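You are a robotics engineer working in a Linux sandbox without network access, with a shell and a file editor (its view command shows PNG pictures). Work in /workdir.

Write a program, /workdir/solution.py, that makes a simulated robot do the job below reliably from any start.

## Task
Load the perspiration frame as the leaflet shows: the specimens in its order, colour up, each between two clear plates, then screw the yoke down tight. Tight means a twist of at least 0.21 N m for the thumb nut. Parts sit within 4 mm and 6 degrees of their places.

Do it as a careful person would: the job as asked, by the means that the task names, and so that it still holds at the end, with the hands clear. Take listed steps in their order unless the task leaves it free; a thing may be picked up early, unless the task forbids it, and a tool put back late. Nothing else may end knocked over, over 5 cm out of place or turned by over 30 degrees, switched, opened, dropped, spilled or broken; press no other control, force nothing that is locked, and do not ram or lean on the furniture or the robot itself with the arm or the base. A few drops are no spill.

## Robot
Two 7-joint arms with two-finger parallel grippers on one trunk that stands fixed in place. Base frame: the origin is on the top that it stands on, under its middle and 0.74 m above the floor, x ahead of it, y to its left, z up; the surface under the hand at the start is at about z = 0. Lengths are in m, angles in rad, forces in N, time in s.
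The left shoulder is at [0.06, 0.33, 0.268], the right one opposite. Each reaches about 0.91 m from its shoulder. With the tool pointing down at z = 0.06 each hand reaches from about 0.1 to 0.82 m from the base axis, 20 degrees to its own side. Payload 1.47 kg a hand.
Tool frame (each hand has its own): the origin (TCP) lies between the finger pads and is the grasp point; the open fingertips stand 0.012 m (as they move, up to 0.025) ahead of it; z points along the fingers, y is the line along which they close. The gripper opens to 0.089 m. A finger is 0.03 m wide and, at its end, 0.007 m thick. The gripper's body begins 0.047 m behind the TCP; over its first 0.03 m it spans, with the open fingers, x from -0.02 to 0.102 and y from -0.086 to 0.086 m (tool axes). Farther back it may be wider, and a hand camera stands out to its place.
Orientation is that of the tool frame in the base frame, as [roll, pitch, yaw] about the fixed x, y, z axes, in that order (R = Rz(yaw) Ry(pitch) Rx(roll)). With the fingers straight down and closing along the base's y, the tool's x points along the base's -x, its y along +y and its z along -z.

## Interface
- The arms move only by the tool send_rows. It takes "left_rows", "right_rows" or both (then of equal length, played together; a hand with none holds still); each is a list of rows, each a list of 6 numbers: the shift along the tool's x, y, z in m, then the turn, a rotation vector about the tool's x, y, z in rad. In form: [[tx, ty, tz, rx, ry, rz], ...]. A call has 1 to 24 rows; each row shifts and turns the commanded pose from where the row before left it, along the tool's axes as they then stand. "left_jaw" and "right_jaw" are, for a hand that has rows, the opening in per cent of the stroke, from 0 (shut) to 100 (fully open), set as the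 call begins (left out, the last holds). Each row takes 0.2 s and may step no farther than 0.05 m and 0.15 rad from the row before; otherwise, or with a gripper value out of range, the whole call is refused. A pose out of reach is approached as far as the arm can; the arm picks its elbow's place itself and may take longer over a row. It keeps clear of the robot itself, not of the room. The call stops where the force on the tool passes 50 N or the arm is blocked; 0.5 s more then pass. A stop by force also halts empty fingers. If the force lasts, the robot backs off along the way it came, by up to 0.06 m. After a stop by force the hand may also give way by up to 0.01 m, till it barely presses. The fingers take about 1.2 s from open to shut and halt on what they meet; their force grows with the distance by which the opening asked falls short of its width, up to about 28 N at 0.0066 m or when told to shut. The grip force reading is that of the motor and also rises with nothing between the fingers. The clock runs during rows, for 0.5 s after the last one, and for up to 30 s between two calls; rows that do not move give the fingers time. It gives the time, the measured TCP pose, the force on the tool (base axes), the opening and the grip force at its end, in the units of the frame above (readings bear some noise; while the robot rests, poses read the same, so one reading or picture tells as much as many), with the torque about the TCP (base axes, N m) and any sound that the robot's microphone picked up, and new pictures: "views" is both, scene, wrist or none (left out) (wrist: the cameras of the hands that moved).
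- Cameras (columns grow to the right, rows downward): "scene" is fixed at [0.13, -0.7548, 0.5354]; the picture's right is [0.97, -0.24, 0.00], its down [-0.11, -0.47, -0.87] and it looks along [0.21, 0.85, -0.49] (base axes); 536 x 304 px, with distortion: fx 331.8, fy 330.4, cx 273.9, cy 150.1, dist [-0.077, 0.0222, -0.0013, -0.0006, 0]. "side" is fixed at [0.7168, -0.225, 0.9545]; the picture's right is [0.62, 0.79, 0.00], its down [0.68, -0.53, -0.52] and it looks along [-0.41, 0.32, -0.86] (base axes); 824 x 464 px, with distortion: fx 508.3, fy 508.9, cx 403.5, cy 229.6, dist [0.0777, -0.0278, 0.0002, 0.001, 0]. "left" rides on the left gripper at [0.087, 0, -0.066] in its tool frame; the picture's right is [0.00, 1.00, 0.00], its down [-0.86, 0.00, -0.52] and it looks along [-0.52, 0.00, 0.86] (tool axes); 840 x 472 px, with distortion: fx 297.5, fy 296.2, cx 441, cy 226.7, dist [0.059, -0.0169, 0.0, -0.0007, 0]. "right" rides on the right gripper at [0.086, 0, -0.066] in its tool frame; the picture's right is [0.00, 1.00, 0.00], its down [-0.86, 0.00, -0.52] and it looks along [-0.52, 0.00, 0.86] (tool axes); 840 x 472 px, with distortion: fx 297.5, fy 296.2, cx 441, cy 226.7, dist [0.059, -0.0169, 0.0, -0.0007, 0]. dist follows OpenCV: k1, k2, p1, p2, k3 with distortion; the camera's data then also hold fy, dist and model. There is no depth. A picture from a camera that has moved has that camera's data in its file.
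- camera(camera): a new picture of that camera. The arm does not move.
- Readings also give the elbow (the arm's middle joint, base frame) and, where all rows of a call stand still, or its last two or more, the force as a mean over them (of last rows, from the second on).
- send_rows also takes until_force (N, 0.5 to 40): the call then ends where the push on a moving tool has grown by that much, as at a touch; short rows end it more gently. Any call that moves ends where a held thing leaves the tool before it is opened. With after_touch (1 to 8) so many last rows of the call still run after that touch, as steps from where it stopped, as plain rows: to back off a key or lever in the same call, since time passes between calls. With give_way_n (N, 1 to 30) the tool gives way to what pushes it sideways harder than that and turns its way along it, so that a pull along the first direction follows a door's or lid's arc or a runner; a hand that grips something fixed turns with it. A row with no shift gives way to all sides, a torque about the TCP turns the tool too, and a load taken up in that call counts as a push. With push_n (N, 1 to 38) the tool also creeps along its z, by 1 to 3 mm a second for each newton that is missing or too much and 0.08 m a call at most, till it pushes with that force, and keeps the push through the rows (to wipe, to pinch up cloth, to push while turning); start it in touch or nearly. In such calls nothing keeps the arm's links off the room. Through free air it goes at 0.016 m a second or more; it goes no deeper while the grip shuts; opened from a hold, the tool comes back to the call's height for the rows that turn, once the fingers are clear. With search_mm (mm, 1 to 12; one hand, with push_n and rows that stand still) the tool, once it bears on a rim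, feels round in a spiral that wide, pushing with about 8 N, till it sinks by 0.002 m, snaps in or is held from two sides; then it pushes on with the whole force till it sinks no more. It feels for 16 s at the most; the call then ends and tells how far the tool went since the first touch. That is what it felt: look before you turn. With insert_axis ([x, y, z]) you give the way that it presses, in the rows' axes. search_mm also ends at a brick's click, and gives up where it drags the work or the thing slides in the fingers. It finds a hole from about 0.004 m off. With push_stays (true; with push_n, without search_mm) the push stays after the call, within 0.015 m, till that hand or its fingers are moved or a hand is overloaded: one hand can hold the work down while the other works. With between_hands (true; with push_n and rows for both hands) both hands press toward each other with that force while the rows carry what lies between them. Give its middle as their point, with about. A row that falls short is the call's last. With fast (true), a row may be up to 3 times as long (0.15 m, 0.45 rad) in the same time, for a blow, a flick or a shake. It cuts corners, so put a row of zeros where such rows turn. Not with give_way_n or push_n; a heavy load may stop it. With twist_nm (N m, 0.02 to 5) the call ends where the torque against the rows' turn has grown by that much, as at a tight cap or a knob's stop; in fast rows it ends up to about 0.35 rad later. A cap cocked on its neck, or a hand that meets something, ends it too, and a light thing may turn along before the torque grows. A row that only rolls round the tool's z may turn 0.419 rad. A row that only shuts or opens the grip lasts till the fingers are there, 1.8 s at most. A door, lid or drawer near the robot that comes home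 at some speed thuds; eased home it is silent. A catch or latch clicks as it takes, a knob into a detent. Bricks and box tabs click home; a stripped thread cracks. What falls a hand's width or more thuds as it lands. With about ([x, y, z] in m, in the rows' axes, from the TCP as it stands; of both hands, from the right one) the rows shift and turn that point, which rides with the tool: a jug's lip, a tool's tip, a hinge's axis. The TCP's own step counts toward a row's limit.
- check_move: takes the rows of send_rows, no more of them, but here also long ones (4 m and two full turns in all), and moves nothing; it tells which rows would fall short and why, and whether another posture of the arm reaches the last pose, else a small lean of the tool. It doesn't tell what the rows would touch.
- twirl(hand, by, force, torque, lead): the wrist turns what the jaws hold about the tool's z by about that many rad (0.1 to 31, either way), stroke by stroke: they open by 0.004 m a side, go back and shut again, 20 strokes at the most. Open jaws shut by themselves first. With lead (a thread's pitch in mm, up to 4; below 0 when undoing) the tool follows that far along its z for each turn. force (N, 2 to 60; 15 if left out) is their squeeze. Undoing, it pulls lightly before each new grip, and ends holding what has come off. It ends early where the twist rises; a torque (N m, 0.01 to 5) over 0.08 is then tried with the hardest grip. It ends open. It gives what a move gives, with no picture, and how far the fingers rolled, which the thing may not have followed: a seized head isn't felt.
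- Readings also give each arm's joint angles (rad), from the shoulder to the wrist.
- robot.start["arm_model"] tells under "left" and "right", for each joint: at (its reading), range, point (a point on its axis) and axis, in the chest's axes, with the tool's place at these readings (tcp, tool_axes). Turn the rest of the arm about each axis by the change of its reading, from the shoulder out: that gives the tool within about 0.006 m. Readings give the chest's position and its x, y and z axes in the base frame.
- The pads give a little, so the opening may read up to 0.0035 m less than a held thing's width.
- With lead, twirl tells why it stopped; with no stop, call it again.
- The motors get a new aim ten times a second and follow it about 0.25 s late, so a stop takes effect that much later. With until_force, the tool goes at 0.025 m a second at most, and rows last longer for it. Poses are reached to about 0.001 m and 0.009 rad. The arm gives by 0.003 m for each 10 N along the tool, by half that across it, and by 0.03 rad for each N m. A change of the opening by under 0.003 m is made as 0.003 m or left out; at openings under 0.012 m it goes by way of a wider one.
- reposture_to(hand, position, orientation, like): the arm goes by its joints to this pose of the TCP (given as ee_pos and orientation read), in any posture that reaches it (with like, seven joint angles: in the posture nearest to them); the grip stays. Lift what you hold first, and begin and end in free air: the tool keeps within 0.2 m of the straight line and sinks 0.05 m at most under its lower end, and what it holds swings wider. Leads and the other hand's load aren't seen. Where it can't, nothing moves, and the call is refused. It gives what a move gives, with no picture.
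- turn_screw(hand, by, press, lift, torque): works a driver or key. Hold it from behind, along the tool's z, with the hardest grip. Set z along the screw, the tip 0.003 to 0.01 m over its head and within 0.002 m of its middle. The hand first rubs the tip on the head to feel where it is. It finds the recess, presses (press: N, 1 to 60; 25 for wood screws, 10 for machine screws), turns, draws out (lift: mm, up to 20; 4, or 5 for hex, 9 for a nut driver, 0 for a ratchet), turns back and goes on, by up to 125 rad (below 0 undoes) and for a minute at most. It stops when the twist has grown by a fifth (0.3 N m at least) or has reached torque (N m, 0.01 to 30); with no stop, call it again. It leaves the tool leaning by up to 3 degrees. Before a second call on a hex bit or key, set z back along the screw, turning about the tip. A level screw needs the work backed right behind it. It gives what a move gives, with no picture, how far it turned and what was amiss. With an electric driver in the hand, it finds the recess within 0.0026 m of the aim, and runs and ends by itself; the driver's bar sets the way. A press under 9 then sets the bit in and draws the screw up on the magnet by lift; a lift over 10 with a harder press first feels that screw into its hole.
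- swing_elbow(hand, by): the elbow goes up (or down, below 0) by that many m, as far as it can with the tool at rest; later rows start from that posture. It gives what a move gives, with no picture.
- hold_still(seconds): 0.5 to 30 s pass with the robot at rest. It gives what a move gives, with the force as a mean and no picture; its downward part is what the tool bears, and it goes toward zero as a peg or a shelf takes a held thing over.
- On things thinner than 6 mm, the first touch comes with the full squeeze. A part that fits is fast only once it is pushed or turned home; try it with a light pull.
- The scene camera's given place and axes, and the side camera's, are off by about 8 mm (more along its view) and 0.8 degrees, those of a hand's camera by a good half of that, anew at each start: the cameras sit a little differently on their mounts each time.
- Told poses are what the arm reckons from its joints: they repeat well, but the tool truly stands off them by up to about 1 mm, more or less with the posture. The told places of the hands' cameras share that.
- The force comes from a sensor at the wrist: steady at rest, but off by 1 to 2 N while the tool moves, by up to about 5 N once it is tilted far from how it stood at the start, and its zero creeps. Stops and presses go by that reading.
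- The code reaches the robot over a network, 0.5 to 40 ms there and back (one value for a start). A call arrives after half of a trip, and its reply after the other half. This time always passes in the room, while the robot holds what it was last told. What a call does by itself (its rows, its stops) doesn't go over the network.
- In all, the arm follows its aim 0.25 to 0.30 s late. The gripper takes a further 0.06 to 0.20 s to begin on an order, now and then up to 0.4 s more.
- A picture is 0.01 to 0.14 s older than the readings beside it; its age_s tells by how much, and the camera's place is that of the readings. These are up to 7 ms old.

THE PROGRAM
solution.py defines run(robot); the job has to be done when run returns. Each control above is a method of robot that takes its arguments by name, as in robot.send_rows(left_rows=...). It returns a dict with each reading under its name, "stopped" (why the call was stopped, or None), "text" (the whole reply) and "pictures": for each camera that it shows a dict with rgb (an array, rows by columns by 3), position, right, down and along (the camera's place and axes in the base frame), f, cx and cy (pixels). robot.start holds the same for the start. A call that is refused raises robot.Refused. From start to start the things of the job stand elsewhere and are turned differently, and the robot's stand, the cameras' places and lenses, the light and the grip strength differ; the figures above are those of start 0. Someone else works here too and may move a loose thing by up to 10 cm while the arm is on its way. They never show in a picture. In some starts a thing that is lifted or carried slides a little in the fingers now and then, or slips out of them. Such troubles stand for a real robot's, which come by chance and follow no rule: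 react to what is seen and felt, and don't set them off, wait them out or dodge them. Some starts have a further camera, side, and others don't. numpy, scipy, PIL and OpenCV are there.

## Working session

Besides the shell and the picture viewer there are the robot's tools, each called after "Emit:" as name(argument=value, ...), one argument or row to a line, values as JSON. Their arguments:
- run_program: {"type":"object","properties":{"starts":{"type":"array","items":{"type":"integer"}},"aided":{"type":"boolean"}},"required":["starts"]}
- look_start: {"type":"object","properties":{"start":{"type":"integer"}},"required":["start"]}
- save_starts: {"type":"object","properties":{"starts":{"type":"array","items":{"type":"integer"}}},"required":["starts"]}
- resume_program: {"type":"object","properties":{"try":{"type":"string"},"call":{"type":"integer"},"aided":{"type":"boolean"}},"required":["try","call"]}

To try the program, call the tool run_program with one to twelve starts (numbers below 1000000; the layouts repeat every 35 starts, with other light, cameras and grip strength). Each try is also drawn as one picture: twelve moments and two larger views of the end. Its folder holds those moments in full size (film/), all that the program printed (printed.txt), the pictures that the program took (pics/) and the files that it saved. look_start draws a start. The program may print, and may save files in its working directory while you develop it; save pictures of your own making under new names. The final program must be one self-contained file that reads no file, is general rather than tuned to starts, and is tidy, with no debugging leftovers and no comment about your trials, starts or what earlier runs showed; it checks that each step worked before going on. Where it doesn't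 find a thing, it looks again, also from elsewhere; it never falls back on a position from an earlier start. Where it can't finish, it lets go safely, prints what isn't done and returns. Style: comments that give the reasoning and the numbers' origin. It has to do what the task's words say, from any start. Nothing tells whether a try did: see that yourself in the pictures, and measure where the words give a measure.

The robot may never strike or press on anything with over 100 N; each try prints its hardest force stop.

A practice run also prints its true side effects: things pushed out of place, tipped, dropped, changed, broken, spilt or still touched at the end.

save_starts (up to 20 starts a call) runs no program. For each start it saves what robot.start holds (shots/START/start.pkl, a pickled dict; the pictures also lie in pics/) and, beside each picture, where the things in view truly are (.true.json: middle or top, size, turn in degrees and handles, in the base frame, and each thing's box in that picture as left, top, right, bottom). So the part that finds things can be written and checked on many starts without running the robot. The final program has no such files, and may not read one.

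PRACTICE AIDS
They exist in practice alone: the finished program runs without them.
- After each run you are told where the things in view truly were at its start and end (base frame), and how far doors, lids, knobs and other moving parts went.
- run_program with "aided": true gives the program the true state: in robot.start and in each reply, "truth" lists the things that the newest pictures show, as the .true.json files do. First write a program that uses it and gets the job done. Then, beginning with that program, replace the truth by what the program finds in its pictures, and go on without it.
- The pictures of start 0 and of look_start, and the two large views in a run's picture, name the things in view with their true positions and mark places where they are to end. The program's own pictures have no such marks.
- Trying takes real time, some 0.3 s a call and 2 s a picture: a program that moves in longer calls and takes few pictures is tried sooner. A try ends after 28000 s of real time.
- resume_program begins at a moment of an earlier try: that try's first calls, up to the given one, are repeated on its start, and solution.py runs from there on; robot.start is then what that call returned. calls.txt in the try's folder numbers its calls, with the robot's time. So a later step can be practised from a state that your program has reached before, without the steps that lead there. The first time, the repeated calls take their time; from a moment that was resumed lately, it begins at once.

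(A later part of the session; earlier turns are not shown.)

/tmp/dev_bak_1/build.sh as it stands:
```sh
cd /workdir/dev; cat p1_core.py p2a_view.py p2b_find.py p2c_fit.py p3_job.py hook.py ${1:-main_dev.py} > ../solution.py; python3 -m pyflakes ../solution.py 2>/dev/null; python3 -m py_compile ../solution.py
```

View /workdir/view/a.png

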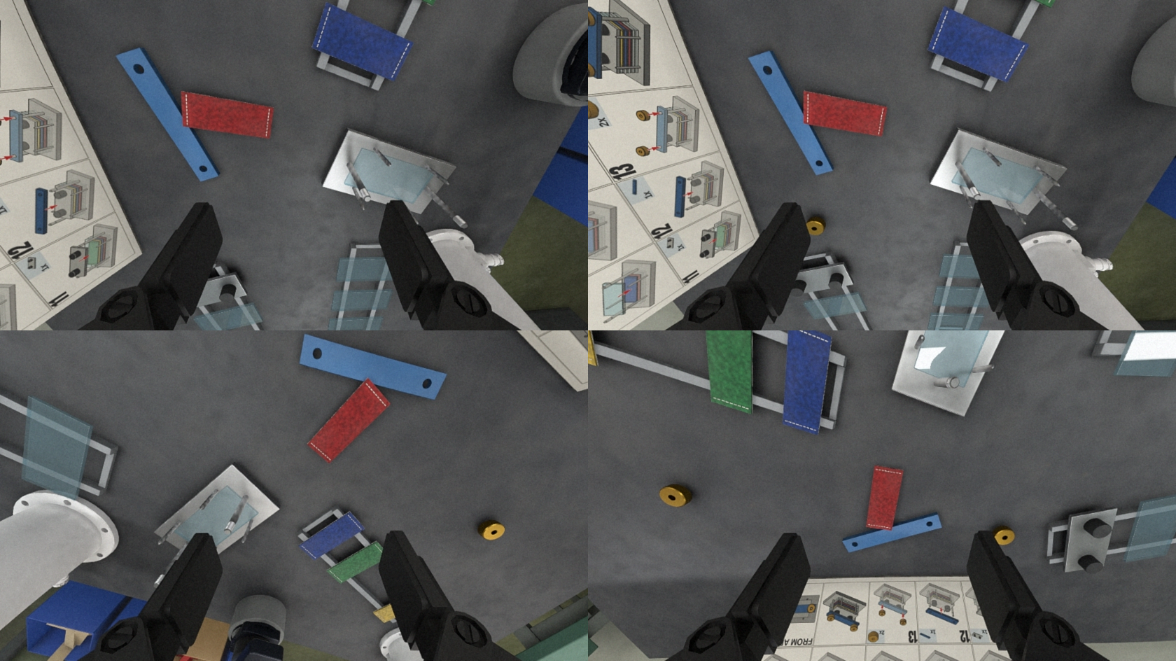

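```bash
cd /workdir; ls; wc -l dev/*.py tools/*; cat dev/build.sh
```

```text
__pycache__
dev
pics
runs
shots
solution.py
start0
tools
view
    10 dev/_resume.py
    17 dev/ex1.py
    23 dev/ex2.py
    24 dev/ex3.py
    21 dev/ex4.py
    25 dev/ex5.py
    15 dev/ex6.py
    17 dev/ex7.py
    41 dev/geo.py
    28 dev/geo1.py
    15 dev/geo2.py
    15 dev/geo3.py
    78 dev/hook.py
    46 dev/lib0.py
     3 dev/main_dev.py
    21 dev/offline.py
   651 dev/p1_core.py
    71 dev/p2a_view.py
   269 dev/p2b_find.py
   158 dev/p2c_fit.py
   117 dev/p2d_fallen.py
   980 dev/p3_job.py
    12 dev/r1.py
     8 dev/r2.py
    20 dev/r3.py
    14 dev/r4.py
    22 dev/r5.py
     5 dev/r6.py
    28 dev/r7.py
    14 dev/r8.py
     7 dev/r9.py
     6 dev/resume.py
    21 dev/t_bare.py
    31 dev/t_bundle.py
    17 dev/t_cal.py
    38 dev/t_eval.py
    17 dev/t_far.py
    37 dev/t_find.py
    20 dev/t_fit.py
    30 dev/t_fit2.py
     4 dev/t_force.py
    45 dev/t_frame.py
    17 dev/t_ik.py
    15 dev/t_ik2.py
    30 dev/t_insp.py
    17 dev/t_leaf.py
    11 dev/t_loc0.py
     7 dev/t_map.py
     9 dev/t_near.py
    12 dev/t_nut.py
    29 dev/t_plan.py
    37 dev/t_prof.py
    24 dev/t_prof2.py
    27 dev/t_show.py
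    92 dev/t_sim.py
    10 dev/t_v.py
  1006 tools/allt.pkl
     3 tools/lg.sh
    19 tools/lint.py
    13 tools/mont.py
    30 tools/overview.py
    13 tools/repo.py
     5 tools/sub.py
    19 tools/sumr.py
  4486 total
cd /workdir/dev; cat p1_core.py p2a_view.py p2b_find.py p2c_fit.py p2d_fallen.py p3_job.py hook.py ${1:-main_dev.py} > ../solution.py; python3 ../tools/lint.py; python3 -m py_compile ../solution.py
```

```bash
cd /workdir; cat dev/p1_core.py
```

```text
"""Load a perspiration frame as its leaflet shows and screw the yoke down.

The hand cameras find the parts and read the leaflet. Each part is pinched across its width,
measured again in the fingers just above the frame, and lowered until it is felt to seat.
Lengths are in m, angles in rad, forces in N; poses are 4 x 4 matrices in the base frame.
"""
import contextlib
import copy
import itertools
from dataclasses import dataclass

import cv2
import numpy as np
from scipy.optimize import least_squares
from scipy.spatial.transform import Rotation

# ----------------------------------------------------------------------------------------------
# The kit's dimensions. A part's origin is the middle of its underside, its x runs along it.
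# ----------------------------------------------------------------------------------------------
RACK_TOP = 0.012                       # rails on which plates and specimens wait
STUD_X, STUD_TOP = 0.0625, 0.090       # the two studs; a plate has 1 mm of play at each
PIN_X, PIN_Y, PIN_TOP = 0.040, 0.0325, 0.060     # the four guide pins, with as much play
LEAFLET_WIDTH, LEAFLET_HEIGHT = 0.42, 0.265
LEAFLET_LEAN = np.radians(30)          # backward from its foot edge
WALL = 0.23                            # behind that edge: its 0.19 m stand and the top's rim


@dataclass(frozen=True)
class Kind:
    name: str
    length: float
    width: float
    thickness: float        # up to the face whose outline is seen
    rest: float             # the height of its underside where it waits
    hue: float = None       # in degrees, against the grey top; None for bare metal
    chamfer: float = 0.0007


FRAME = Kind("frame", 0.170, 0.090, 0.014, 0.0)
PLATE = Kind("clear plate", 0.115, 0.058, 0.005, RACK_TOP, 190, 0.0004)
SPECIMENS = [Kind(f"{colour} specimen", 0.100, 0.040, 0.0024, RACK_TOP, angle, 0.0)
             for colour, angle in (("red", 1), ("yellow", 51), ("green", 130), ("blue", 226))]
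BACK = Kind("specimen's back", 0.100, 0.040, 0.0024, 0.0, 45, 0.0)
PRESSURE_PLATE = Kind("pressure plate", 0.115, 0.058, 0.006, RACK_TOP, None, 0.0004)
YOKE = Kind("yoke", 0.158, 0.026, 0.008, 0.0, 207, 0.0004)
NUT = Kind("thumb nut", 0.030, 0.030, 0.016, 0.0, 48)
KIT = {FRAME: 1, PLATE: 5, **dict.fromkeys(SPECIMENS, 1), PRESSURE_PLATE: 1, YOKE: 1, NUT: 2}
BOSS_X, BOSS_TOP = 0.033, 0.022        # the pressure plate's two black spring bosses
NUT_BORE, YOKE_BORE = 0.0085, 0.010
PITCH, LEAD_IN = 0.00125, 0.004        # M8; a nut sinks that far before its thread bears
NUT_HUB = 0.005                        # the height of the boss under a nut's knurled head

# The robot's figures, from its data sheet.
STROKE = 0.0889
ROW_STEP, ROW_TURN, MAX_ROWS = 0.045, 0.135, 24     # a tenth under the limits of a row
STILL = [0.0] * 6
TRAVEL_Z = 0.14                        # fingertips and load then pass 25 mm over the studs
OVER = 1.9                             # the forearm's roll from which the wrist is turned over
RISKY = 50                             # the cost of a way that is only a last resort


class Trouble(Exception):
    """A step that could not be done."""


class NoWay(Trouble):
    """An arm can't get to a pose."""


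class Missing(Trouble):
    """Something that the job needs is nowhere to be seen."""


class Dropped(Trouble):
    """The fingers have lost their part."""


# ----------------------------------------------------------------------------------------------
# Poses
# ----------------------------------------------------------------------------------------------
def rotation(vector):
    return cv2.Rodrigues(np.asarray(vector, float))[0]


def rotation_vector(matrix):
    return Rotation.from_matrix(matrix).as_rotvec()


def make_pose(position=(0, 0, 0), matrix=None):
    pose = np.eye(4)
    pose[:3, 3] = position
    if matrix is not None:
        pose[:3, :3] = matrix
    return pose


def flat_pose(x, y, z, yaw):
    return make_pose((x, y, z), rotation((0, 0, yaw)))


def nudge(change):
    """The pose of a small shift (first three numbers) and turn (last three)."""
    return make_pose(change[:3], rotation(change[3:6]))


def inverse(pose):
    return make_pose(-pose[:3, :3].T @ pose[:3, 3], pose[:3, :3].T)


def apply(pose, points):
    return np.asarray(points) @ pose[:3, :3].T + pose[:3, 3]


def shifted(pose, x=0.0, y=0.0, z=0.0):
    return make_pose(pose[:3, 3] + (x, y, z), pose[:3, :3])


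def at_height(pose, z):
    return shifted(pose, z=z - pose[2, 3])


def heading(pose):
    """The yaw of a part, or of a hand (the way its camera faces), read from the y axis."""
    return np.arctan2(-pose[0, 1], pose[1, 1])


def direction(angle):
    return np.array([np.cos(angle), np.sin(angle)])


def corners(length, width, low, high):
    return np.array(list(itertools.product((length / 2, -length / 2), (width / 2, -width / 2),
                                           (low, high))))


def wrap(angle):
    return (angle + np.pi) % (2 * np.pi) - np.pi


FINGERS_DOWN = make_pose(matrix=np.diag([-1.0, 1.0, -1.0]))


def hand_pose(x, y, z, yaw, lean=0.0):
    """Fingers down, the camera facing along yaw; a lean swings the fingertips that way."""
    return flat_pose(x, y, z, yaw) @ nudge((0, 0, 0, 0, -lean, 0)) @ FINGERS_DOWN


def between(start, end, step, turn):
    """Poses at even steps along the straight way from start (left out) to end."""
    shift = end[:3, 3] - start[:3, 3]
    swing = rotation_vector(start[:3, :3].T @ end[:3, :3])
    count = max(1, int(np.ceil(max(np.linalg.norm(shift) / step, np.linalg.norm(swing) / turn))))
    return [make_pose(start[:3, 3] + shift * k, start[:3, :3] @ rotation(swing * k))
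            for k in np.arange(1, count + 1) / count]


def subdivide(start, poses, step, turn):
    return [p for a, b in zip([start] + poses, poses) for p in between(a, b, step, turn)]


def as_rows(start, poses):
    steps = [inverse(a) @ b for a, b in zip([start] + poses, poses)]
    return [s[:3, 3].tolist() + rotation_vector(s[:3, :3]).tolist() for s in steps]


def fingertip(gap):
    """How far the fingertips stand ahead of the TCP. They ride on 55 mm links, which gives
    the data sheet's 12 mm when open and its 25 mm at the most."""
    across = 0.0355 - (STROKE - gap) / 2
    return np.sqrt(0.055 ** 2 - across ** 2) - 0.030


def hand_balls(tool, gap, load=None):
    """Balls (x, y, z, radius) that cover the hand with its camera, and the ends of a load."""
    balls = [(0, 0, -0.11, 0.05), (0, 0, -0.07, 0.035), (0.087, 0, -0.074, 0.024),
             (0.062, 0, -0.105, 0.022), (-0.052, 0, -0.09, 0.025)]
    for side in (1, -1):
        balls += [(0, side * (gap / 2 + 0.006), 0.004, 0.017),
                  (0, side * (gap / 2 + 0.014), -0.03, 0.022),
                  (0, side * (gap / 2 + 0.016), -0.06, 0.026)]
        if load:
            balls.append((side * (load.length - load.width) / 2, 0, 0.02, load.width / 2))
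    balls = np.array(balls)
    return np.c_[apply(tool, balls[:, :3]), balls[:, 3]]


# ----------------------------------------------------------------------------------------------
# One arm: its readings, its kinematics and its plain moves
# ----------------------------------------------------------------------------------------------
class Arm:
    def __init__(self, robot, readings, side):
        self.robot, self.readings, self.side = robot, readings, side
        self.outward = 1 if side == "left" else -1
        model = robot.start["arm_model"][side]
        chest = make_pose(robot.start["chest position"], np.array(robot.start["chest axes"]).T)
        self.points = apply(chest, model["point"])
        self.axes = np.array(model["axis"]) @ chest[:3, :3].T
        self.axes /= np.linalg.norm(self.axes, axis=1, keepdims=True)
        self.zero = np.array(model["at"])
        self.tool = chest @ make_pose(model["tcp"], np.array(model["tool_axes"]).T)
        self.low, self.high = np.array(model["range"]).T
        self.shoulder = self.points[0]
        picture = robot.start["pictures"][side]
        axes = np.array([picture[name] for name in ("right", "down", "along")]).T
        camera = make_pose(picture["position"], Rotation.from_matrix(axes).as_matrix())
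        self.mount = inverse(self.pose) @ camera     # as told; calibrating corrects it
        self.calibrated = False
        self.cast = np.zeros(3)                      # the camera's tint on the grey top
        self.shade = None                            # and how bright that is to it
        self.load = None                             # the kind of part in the fingers,
        self.grip = None                             # its pose in the tool's axes,
        self.span = None                             # and how wide it is between them
        self.target = self.pose                      # where the next rows will start from

    @property
    def pose(self):
        turn = Rotation.from_euler("xyz", self.readings[self.side + "_orientation"])
        return make_pose(self.readings[self.side + "_ee_pos"], turn.as_matrix())

    @property
    def joints(self):
        return np.array(self.readings[self.side + "_joint angles"])

    @property
    def wrist_over(self):
        return abs(self.joints[4]) > OVER

    @property
    def gap(self):
        return self.readings[self.side + "_finger_gap"]

    @property
    def force(self):
        return np.array(self.readings[self.side + "_ft_force"])

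    @property
    def torque(self):
        return np.array(self.readings[self.side + "_torque"])

    def polar(self, point):
        """Distance and bearing of a point from the shoulder's upright axis."""
        x, y = point[:2] - self.shoulder[:2]
        return np.hypot(x, y), np.arctan2(y, x)

    def around(self, radius, bearing):
        return self.shoulder[:2] + radius * direction(bearing)

    def with_eye_at(self, eye, yaw, lean):
        """The pose of the hand that has its camera at a place."""
        tool = hand_pose(0, 0, 0, yaw, lean)
        return shifted(tool, *(eye - (tool @ self.mount)[:3, 3]))

    def forward(self, joints):
        """The joints' points and axes, and the tool's pose, at these joint angles."""
        turn, shift = np.eye(3), np.zeros(3)
        points, axes = np.empty((7, 3)), np.empty((7, 3))
        for i, angle in enumerate(joints - self.zero):
            points[i], axes[i] = turn @ self.points[i] + shift, turn @ self.axes[i]
            turn = turn @ rotation(self.axes[i] * angle)
            shift = points[i] - turn @ self.points[i]
        return points, axes, make_pose(shift, turn) @ self.tool

    def solve(self, pose, joints, rounds=12, locked=None):
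        """Joint angles near the given ones that reach the pose (damped least squares), or None.
        One joint may be locked."""
        joints, free = np.array(joints, float), np.arange(7) != locked
        for _ in range(rounds):
            points, axes, tool = self.forward(joints)
            miss = np.r_[pose[:3, 3] - tool[:3, 3],
                         0.3 * rotation_vector(pose[:3, :3] @ tool[:3, :3].T)]
            if np.linalg.norm(miss) < 0.001:
                return joints
            jacobian = np.vstack([np.cross(axes, tool[:3, 3] - points).T, 0.3 * axes.T]) * free
            step = jacobian.T @ np.linalg.solve(jacobian @ jacobian.T + 1e-4 * np.eye(6), miss)
            joints += step / max(1.0, np.abs(step).max() / 0.4)
        return None

    def follow(self, joints, poses):
        """The postures that the arm takes along a string of poses, or None. With a joint at the
        end of its range the robot may stand still or throw its elbow about, so that won't do."""
        postures, least = [], min(0.04, self.slack(joints) - 0.005)
        for pose in subdivide(self.forward(joints)[2], poses, 0.04, 0.3):
            joints = self.solve(pose, joints)
            if joints is None or self.slack(joints) < least:
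                return None
            postures.append(joints)
        return postures

    def slack(self, joints):
        """How far the joint nearest to an end of its range is from it."""
        return min((joints - self.low).min(), (self.high - joints).min())

    def postures(self, pose):
        """Postures that reach a pose, told apart by the forearm's roll: the wrist plain, with
        the elbow upright or swung to either side, or the wrist turned over, which lets the
        hand come close to its own column."""
        radius, bearing = self.polar(pose[:3, 3])
        stretch = np.interp(radius, (0.2, 0.7), (0.0, 1.0))
        seeds = [(-0.5 * roll, 1.8 * stretch - 0.6, roll, 2.8 - 2.2 * stretch, roll, 0.9, 0.0)
                 for roll in (0.0, 0.4, -0.4, 0.9, -0.9)]
        seeds += [(side * 1.3, -0.4, -side * 1.3, 2.8, side * roll, -0.7, 0.0)
                  for roll in (2.6, 2.3) for side in (1, -1) if radius < 0.32]
        found = []
        for seed in np.array(seeds):
            seed[0] -= self.outward * bearing
            points, axes, tool = self.forward(seed)
            seed[6] = wrap(heading(pose) - heading(tool)) * np.sign(axes[6, 2])
            joints = self.solve(pose, seed, rounds=30, locked=4)
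            if joints is None:
                continue
            joints[[0, 2, 6]] = wrap(joints[[0, 2, 6]])
            if self.slack(joints) > 0.05 and all(np.abs(joints - f).max() > 0.1 for f in found):
                found.append(joints)
        return found

    def through(self, poses):
        """Strings of postures along the poses, spreading from the one nearest to the column,
        where the choice is narrowest."""
        first = int(np.argmin([self.polar(p[:3, 3])[0] + 0.1 * p[2, 3] for p in poses]))
        for joints in self.postures(poses[first]):
            back, on = self.follow(joints, poses[first::-1]), self.follow(joints, poses[first:])
            if back and on:
                yield back[::-1] + on

    def balls(self, joints, gap):
        """Balls that cover the links, and those that cover the hand."""
        points, axes, tool = self.forward(joints)
        elbow, wrist, flange = points[3], points[4], points[6]
        forearm = wrist - 0.26 * axes[4] * np.sign(axes[4] @ (wrist - elbow))
        chain = [((self.shoulder + points[2]) / 2, 0.07), (points[2], 0.07), (elbow, 0.085),
                 (forearm, 0.06), ((2 * forearm + wrist) / 3, 0.055),
                 ((forearm + 2 * wrist) / 3, 0.055), (wrist, 0.07),
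                 (flange - 0.08 * tool[:3, 2], 0.05), (flange, 0.045)]
        return np.array([np.r_[p, r] for p, r in chain]), hand_balls(tool, gap, self.load)

    def call(self, control, **arguments):
        """Give an order, keep its readings and return why it stopped, if it did."""
        reply = getattr(self.robot, control)(**arguments)
        self.readings.update(reply)
        if reply["stopped"] or control != "send_rows" or "push_n" in arguments:
            self.target = self.pose
        if self.load and "left the tool" in (reply["stopped"] or ""):
            raise Dropped(f"the {self.load.name} has slipped out of the fingers")
< truncated lines 344-378 >
...ight = lambda: (self.pose - goal)[:3, 3] @ up
        for _ in range(5):
            before = height()
            line = [shifted(goal, *np.multiply(up, max(before - 0.0005, 0))), goal]
            if not self.move(line, step=step, until_force=3.5):
                return False
            if height() > before - 0.0006:
                break
        return True

    def set_gap(self, gap):
        return self.send([STILL], gap=gap)

    def holds(self):
        """The pads give a little, so the opening may read 3.5 mm under a part's width."""
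        return self.gap > self.span - 0.0045

    def twirl(self, angle, torque):
        """Screw on what is between the fingers. Returns whether the twist rose to torque."""
        stopped = self.call("twirl", hand=self.side, by=float(angle), lead=1000 * PITCH,
                            torque=torque)
        return "torque asked" in (stopped or "")

    def swing_to(self, joints):
        """Go to a posture by the joints. The robot refuses a swing that takes the tool 0.2 m off
        the straight line, so a wide one is made in parts."""
        change = np.abs(joints - self.joints)
        parts = int(change.max() > 0.03) + int(change[:6].max() / 0.9)
        for posture in np.linspace(self.joints, joints, parts + 1)[1:]:
            pose = self.forward(posture)[2]
            angles = Rotation.from_matrix(pose[:3, :3]).as_euler("xyz")
            stopped = self.call("reposture_to", hand=self.side, position=pose[:3, 3].tolist(),
                                orientation=angles.tolist(), like=posture.tolist())
            if stopped:
                raise Trouble(stopped)

    def accepts(self, poses):
        """Whether the robot's own check finds the whole way in reach and clear of itself."""
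        rows = as_rows(self.pose, poses)
        reply = self.robot.check_move(**{self.side + "_rows": rows})
        return "fall short" not in reply["text"]


# ----------------------------------------------------------------------------------------------
# Finding ways that keep clear of the room
# ----------------------------------------------------------------------------------------------
def rod_clearance(balls, start, end, radius):
    start, along = np.asarray(start, float), np.subtract(end, start)
    share = np.clip((balls[:, :3] - start) @ along / (along @ along), 0, 1)
    distance = np.linalg.norm(balls[:, :3] - start - share[:, None] * along, axis=1)
    return (distance - balls[:, 3] - radius).min()


class Pilot:
    """Plans the arms' ways. The robot keeps clear of itself, but knows nothing of the room."""

    def __init__(self, robot):
        self.robot = robot
        readings = dict(robot.start)
        self.arms = [Arm(robot, readings, side) for side in ("left", "right")]
        self.leaflet = None     # origin in the middle of its foot edge, x pointing behind it
        self.wall = None        # its distance from that edge

    def set_room(self, leaflet):
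        """The wall can't be nearer to a shoulder than the 0.13 m that its arm takes up."""
        self.leaflet = leaflet
        shoulders = apply(inverse(leaflet), [arm.shoulder for arm in self.arms])
        self.wall = max(WALL, shoulders[:, 0].max() + 0.13)

    def other(self, arm):
        return self.arms[arm is self.arms[0]]

    def room_clearance(self, links, hand):
        """The least distance of the arm from the top, the leaflet and the wall behind that."""
        least = (links[:, 2] - links[:, 3]).min()
        if self.leaflet is not None:
            balls = np.vstack([links, hand])
            x, y, z = apply(inverse(self.leaflet), balls[:, :3]).T
            before = z * np.sin(LEAFLET_LEAN) - x * np.cos(LEAFLET_LEAN)
            outside = np.maximum.reduce([before, z - LEAFLET_HEIGHT, -x])
            beside = np.abs(y) - LEAFLET_WIDTH / 2
            wedge = np.hypot(np.maximum(outside, 0), np.maximum(beside, 0))
            least = min(least, (wedge - balls[:, 3]).min(), (self.wall - x - balls[:, 3]).min())
        return least

    def own_clearance(self, arm, links, hand, other):
        """A rough measure of the room that the robot's own check will find: from the arm's
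        column, the mast between the arms, and the other arm with its column."""
        column = rod_clearance(hand, np.r_[arm.shoulder[:2], 0], arm.shoulder, 0.066)
        folded = np.linalg.norm(links[6, :3] - arm.shoulder) - 0.138
        balls = np.vstack([links, hand])
        mast = rod_clearance(balls, (0, 0, 0), (-0.1, 0, 0.9), 0.05)
        shoulder = self.other(arm).shoulder
        apart = np.linalg.norm(balls[:, None, :3] - other[:, :3], axis=2) - other[:, 3]
        return min(column, folded, mast, (apart.min(1) - balls[:, 3]).min() - 0.01,
                   rod_clearance(balls, np.r_[shoulder[:2], 0], shoulder, 0.07))

    def crowding(self, arm, postures, gap, alone=False):
        """What it costs that these postures come close to something; infinite if they meet it."""
        room = own = np.inf
        other = np.vstack(self.other(arm).balls(self.other(arm).joints, STROKE))
        other = other[:1] if alone else other
        for joints in postures:
            links, hand = arm.balls(joints, gap)
            room = min(room, self.room_clearance(links, hand))
            own = min(own, self.own_clearance(arm, links, hand, other))
        if room < 0.002 or own < -0.02:
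            return np.inf
        return 60 * max(0, 0.025 - room) + 100 * max(0, 0.01 - own)

    def judge(self, arm, postures, gap, alone=False):
        """How awkward it is to go through these postures by rows; infinite if they won't do.
        An elbow that is swung far to the side brings the forearm down on the shoulder. And there
        is no telling the robot's way where the wrist turns over, or where the upper arm comes
        upright with the elbow swung or the wrist turned over."""
        if postures is None:
            return np.inf
        _, lean, spin, _, roll, _, _ = np.array(postures).T
        swung, over = np.abs(np.sin(lean) * np.sin(spin)).max(), np.abs(roll) > OVER
        risky = (swung > 0.8 or np.abs(spin).max() > 1.8 or (np.abs(np.diff(spin)) > 0.4).any()
                 or over.any() and not (over & (lean < -0.12)).all())
        slack = min(arm.slack(q) for q in postures)
        return (RISKY * risky + 15 * max(0, 0.3 - slack) ** 1.5 + 10 * max(0, swung - 0.6)
                + self.crowding(arm, postures, gap, alone))

    def routes(self, arm, goal):
        """Ways to a goal: low or over the leaflet, straight or round the shoulder, and with
        the wrist turning either way."""
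        start = arm.pose
        turn = wrap(heading(goal) - heading(start))
        (r0, a0), (r1, a1) = arm.polar(start[:3, 3]), arm.polar(goal[:3, 3])
        upright = [rotation((0, 0, -heading(p))) @ p[:3, :3] for p in (start, goal)]
        tilt = rotation_vector(upright[0].T @ upright[1])
        for floor in (TRAVEL_Z, 0.22, 0.34):
            z0, z1 = max(floor, start[2, 3]), max(floor, goal[2, 3])
            for swing, bent in itertools.product((turn, turn - np.copysign(2 * np.pi, turn)),
                                                 (False, True)):
                route = [at_height(start, z0)]
                for k in np.arange(1, 7) / 6:
                    place = start[:2, 3] + k * (goal[:2, 3] - start[:2, 3])
                    if bent:
                        radius = max(r0 + k * (r1 - r0), 0.24 if k < 1 else 0)
                        place = arm.around(radius, a0 + k * (a1 - a0))
                    matrix = (rotation((0, 0, heading(start) + k * swing)) @ upright[0]
                              @ rotation(k * tilt))
                    route.append(make_pose(np.r_[place, z0 + k * (z1 - z0)], matrix))
                yield floor, route + [goal]

    def by_rows(self, arm, options, gap):
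        """The best way to the first pose of an option without a change of posture: the option,
        the route, and how awkward the rest of the option is then."""
        ranked = []
        for index, poses in enumerate(options):
            lowest = np.inf
            for floor, route in self.routes(arm, poses[0]):
                if floor > lowest:
                    break
                there = arm.follow(arm.joints, route)
                work = self.judge(arm, there and arm.follow(there[-1], poses), gap)
                way = self.judge(arm, there, gap) if work < np.inf else np.inf
                if way < np.inf:
                    travel = np.abs(np.diff([arm.joints] + there, axis=0)).sum()
                    ranked.append((work + 0.5 * way + 0.1 * travel + 0.05 * index, index, route,
                                   work + RISKY * (way >= RISKY)))
                if way < 1:
                    lowest = floor
        for _, index, route, work in sorted(ranked, key=lambda entry: entry[0])[:6]:
            if arm.accepts(route + options[index][1:]):
                return index, route, work
        return None, None, np.inf

    def stages(self, arm, pose):
        """Free places near the arm's column, where it can change its posture."""
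        bearing = arm.polar(pose[:3, 3])[1]
        for aside in (0.0, 0.5, -0.5, 1.0, -1.0):
            place = arm.around(0.27, bearing + aside)
            yield hand_pose(*place, 0.23, heading(pose) + aside)

    def new_postures(self, arm, options, gap):
        """Postures at a stage from which an option can be done, the best first, each with how
        awkward the option is then. A hand with a load stays level, so its wrist can't turn over."""
        ranked = []
        for index, poses in enumerate(options):
            lift = at_height(poses[0], max(poses[0][2, 3], TRAVEL_Z))
            for postures in arm.through(poses):
                if arm.load and abs(postures[0][4] - arm.joints[4]) > 1.4:
                    continue
                work = self.judge(arm, postures, gap)
                for number, stage in enumerate(self.stages(arm, poses[0]) if work < RISKY else []):
                    back = arm.follow(postures[0], [lift, stage])
                    way = self.judge(arm, back, gap)
                    if way < RISKY:
                        travel = np.abs(back[-1] - arm.joints)[:6].sum()
                        ranked.append((work + 0.5 * way + 0.1 * travel + 0.3 * number + 0.05 * index,
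                                       stage, back[-1], work))
                        break
        distinct_ones = []
        for _, stage, joints, work in sorted(ranked, key=lambda entry: entry[0]):
            if all(np.abs(joints - other).max() > 0.5 for _, other, _ in distinct_ones):
                distinct_ones.append((stage, joints, work))
        return distinct_ones

    def in_reach(self, arm, options, gap):
        """Whether some posture does one of the options, wherever the other arm is now."""
        return any(self.judge(arm, postures, gap, alone=True) < RISKY
                   for poses in options for postures in arm.through(poses))

    def swings(self, arm, stage, joints):
        """Strings of postures that lead to one at a stage: straight; by turning the whole arm
        to where there is more room, and by way of the plainest posture there; or high up."""
        yield [joints]
        now, then = (arm.polar(pose[:3, 3])[1] for pose in (arm.pose, stage))
        for bearing in sorted((now, then, 0, 0.6, -0.6), key=lambda b: abs(b - now) + abs(b - then)):
            first, last = (q + arm.outward * (at - bearing) * np.eye(7)[0]
                           for q, at in ((arm.joints, now), (joints, then)))
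            plain = arm.postures(hand_pose(*arm.around(0.27, bearing), 0.23, bearing))[0]
            plain[6] = (first[6] + last[6]) / 2
            yield [first, plain, last, joints]
        yield [np.r_[q[:3], 1.9, q[4:]] for q in (arm.joints, joints)] + [joints]

    def change_posture(self, arm, stage, joints, gap):
        """Swing by the joints to a posture at a stage, from a stage, if that is clear."""
        near = [[s] for s in self.stages(arm, make_pose(stage[:3, 3], arm.pose[:3, :3]))]
        near += [[s] for s in self.stages(arm, arm.pose)]
        route = self.by_rows(arm, near, gap)[1]
        self.run(arm, route or [at_height(arm.pose, max(arm.pose[2, 3], 0.23))])
        for way in self.swings(arm, stage, joints):
            swing = np.vstack([np.linspace(a, b, 12) for a, b in zip([arm.joints] + way, way)])
            tools = np.array([arm.forward(posture)[2] for posture in swing])
            level = not arm.load or tools[:, 2, 2].max() < -np.cos(0.5)
            if (level and tools[:, 2, 3].min() > TRAVEL_Z + 0.03 and min(map(arm.slack, way)) > 0
                    and self.crowding(arm, swing, gap) < 1.3):
                with contextlib.suppress(self.robot.Refused):
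                    for posture in way:
                        arm.swing_to(posture)
                return
        log('  NOTE no swing', arm.joints)  #DBG

    @staticmethod
    def run(arm, route, **options):
        """Follow a route. An arm that meets something on it goes back a hand's width."""
        passed = [arm.pose] + subdivide(arm.pose, route, ROW_STEP, ROW_TURN)
        stopped = arm.move(route, **options)
        if stopped:
            here = np.argmin([np.linalg.norm(pose - arm.pose) for pose in passed])
            arm.move(passed[max(0, here - 2):here + 1][::-1])
            raise Trouble(stopped)

    def go(self, arm, options, gap=None):
        """Bring the hand to the first pose of one of the options (each a list of poses), such
        that the rest can follow in straight lines. Returns which option it took."""
        width = arm.gap if gap is None else gap
        index, route, work = self.by_rows(arm, options, width)
        for stage, joints, better in self.new_postures(arm, options, width)[:5] if work > 1 else []:
            if work > 1 and better < work - 0.6:
                log('  reposture', arm.side, joints, round(work, 1), round(better, 1))  #DBG
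                self.change_posture(arm, stage, joints, width)
                index, route, work = self.by_rows(arm, options, width)
        if route is None:
            raise NoWay(f"the {arm.side} hand finds no way there")
        self.run(arm, route, gap=gap)
        return index

    def park(self, arm):
        """Take an arm off to its own side, so far that its elbow leaves the middle free or,
        where a wall is there, up along the wall."""
        for far, aside, z in ((0.53, 1.0, 0.28), (0.36, 0.9, 0.24), (0.42, 0.0, 0.46)):
            place = arm.around(far, arm.outward * aside)
            if np.linalg.norm(arm.pose[:3, 3] - np.r_[place, z]) < 0.02:
                return
            with contextlib.suppress(NoWay):
                self.go(arm, [[hand_pose(*place, z, arm.outward * aside + turn)]
                              for turn in (0, 0.8, -0.8, 1.6, -1.6)])
                return
```

```bash
cd /workdir; sed -n 340,382p dev/p1_core.py; cat dev/p2a_view.py
```

```text
        if reply["stopped"] or control != "send_rows" or "push_n" in arguments:
            self.target = self.pose
        if self.load and "left the tool" in (reply["stopped"] or ""):
            raise Dropped(f"the {self.load.name} has slipped out of the fingers")
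        return reply["stopped"]

    def send(self, rows, gap=None, **options):
        if gap is not None:
            options[self.side + "_jaw"] = float(np.clip(100 * gap / STROKE, 0, 100))
        for first in range(0, len(rows), MAX_ROWS):
            options[self.side + "_rows"] = rows[first:first + MAX_ROWS]
            stopped = self.call("send_rows", **options)
            if stopped:
                return stopped
        return None

    def move(self, poses, step=ROW_STEP, **options):
        """Go straight from pose to pose. The arm follows 0.3 s late and pictures are up to
        0.14 s old, so two still rows end the move."""
        start = self.target
        rows = as_rows(start, subdivide(start, poses, step, ROW_TURN))
        guess = self.follow(self.joints, poses); q0 = self.joints  #DBG
        stopped = self.send(rows + [STILL] * 2, **options)
        if guess and not stopped and np.linalg.norm(self.forward(guess[-1])[0][3] - self.forward(self.joints)[0][3]) > 0.04: log('  IK', self.side, len(rows), q0, guess[-1], self.joints)  #DBG
        if not stopped:
            # Rows go on from the commanded pose, round which the joints stick by half a
            # millimetre. Over short moves the readings are averaged to know that pose.
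            miss = inverse(poses[-1]) @ self.pose
            miss = np.r_[miss[:3, 3], rotation_vector(miss[:3, :3])]
            way = np.linalg.norm(self.pose[:3, 3] - start[:3, 3]) + 10 * np.linalg.norm(miss[:3])
            self.target = poses[-1] @ nudge(min(1, 0.15 + way / 0.04) * miss)
            if np.linalg.norm(miss[:3]) > 0.007:        # more than it gives under a touch
                raise NoWay(f"the {self.side} hand falls short")
        return stopped

    def feel_down(self, goal, step, up=(0, 0, 1)):
        """Go down to a pose, or until something is touched; returns whether it was. The force
        reads up to 2 N off in motion, so a touch counts when a second try gets no farther."""
        height = lambda: (self.pose - goal)[:3, 3] @ up
        for _ in range(5):
            before = height()
            line = [shifted(goal, *np.multiply(up, max(before - 0.0005, 0))), goal]
            if not self.move(line, step=step, until_force=3.5):


# ----------------------------------------------------------------------------------------------
# Pictures
# ----------------------------------------------------------------------------------------------
class View:
    """A picture of a hand camera. Colours are kept as logarithms, so that a contrast reads
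    the same in bright and in dim light."""

    def __init__(self, arm, picture):
        self.arm, self.tool = arm, arm.pose
        self.focus = np.array([picture["f"], picture["fy"]])
        self.middle = np.array([picture["cx"], picture["cy"]])
        self.lens = picture["dist"]
        self.log = np.log(cv2.GaussianBlur(picture["rgb"].astype(np.float32), (0, 0), 0.7) + 12)
        self.free = np.ones(self.log.shape[:2], np.float32)      # 0 where something hides the top
        self.free[440:] = 0                                      # the palm
        spare = 0.001 if arm.calibrated else 0.006               # the mount is some 4 mm off
        inner, tip = arm.gap / 2 - spare, fingertip(arm.gap) + spare
        for side in (1, -1):
            for front, back in (((0.008, 0.0), (0.016, 0.045)), ((0.02, 0.043), (0.04, 0.064))):
                self.hide(apply(self.tool, [(x, side * (inner + y), tip - behind)
                                            for thick, behind in (front, back)
                                            for x in (-0.016, 0.016)
                                            for y in (0, thick + 2 * spare)]))

    @property
    def camera(self):
        return self.tool @ self.arm.mount

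    def project(self, points, camera=None):
        """The pixels of points; far outside the picture for those that the lens can't see."""
        seen = apply(inverse(self.camera if camera is None else camera), points)
        x, y = np.moveaxis(seen[..., :2] / np.maximum(seen[..., 2:], 1e-3), -1, 0)
        k1, k2, p1, p2, k3 = self.lens
        r2 = np.minimum(x * x + y * y, 3.0)
        swell = 1 + r2 * (k1 + r2 * (k2 + r2 * k3))
        bent = np.stack([x * swell + 2 * p1 * x * y + p2 * (r2 + 2 * x * x),
                         y * swell + 2 * p2 * x * y + p1 * (r2 + 2 * y * y)], -1)
        return np.clip(bent * self.focus + self.middle, -5000, 5000)

    def hull(self, points):
        return cv2.convexHull(np.rint(self.project(points)).astype(np.int32))

    def hide(self, points):
        cv2.fillConvexPoly(self.free, self.hull(points), 0)

    def without(self, boxes):
        view = copy.copy(self)
        view.free = self.free.copy()
        for box in boxes:
            view.hide(box)
        return view

    def read(self, pixels):
        """The colours at a grid of pixels, with the tint taken off, and which of them count."""
        pixels = pixels.astype(np.float32)
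        colours = cv2.remap(self.log, pixels, None, cv2.INTER_LINEAR,
                            borderMode=cv2.BORDER_REPLICATE)
        return colours - self.arm.cast, cv2.remap(self.free, pixels, None, cv2.INTER_LINEAR) > 0.99

    def patch(self, pose, xs, ys, z=0.0):
        """What is seen on a grid in the plane of a pose."""
        x, y = np.meshgrid(xs, ys)
        return self.read(self.project(apply(pose, np.stack([x, y, np.full_like(x, z)], -1))))


def hue(colours):
    """A colour without its brightness, as a complex number: the angle is the hue (red at 0,
    green at 120 degrees, blue at 240) and the size tells how strong it is."""
    return colours @ np.exp(2j * np.pi / 3 * np.arange(3)).astype(np.complex64)
```

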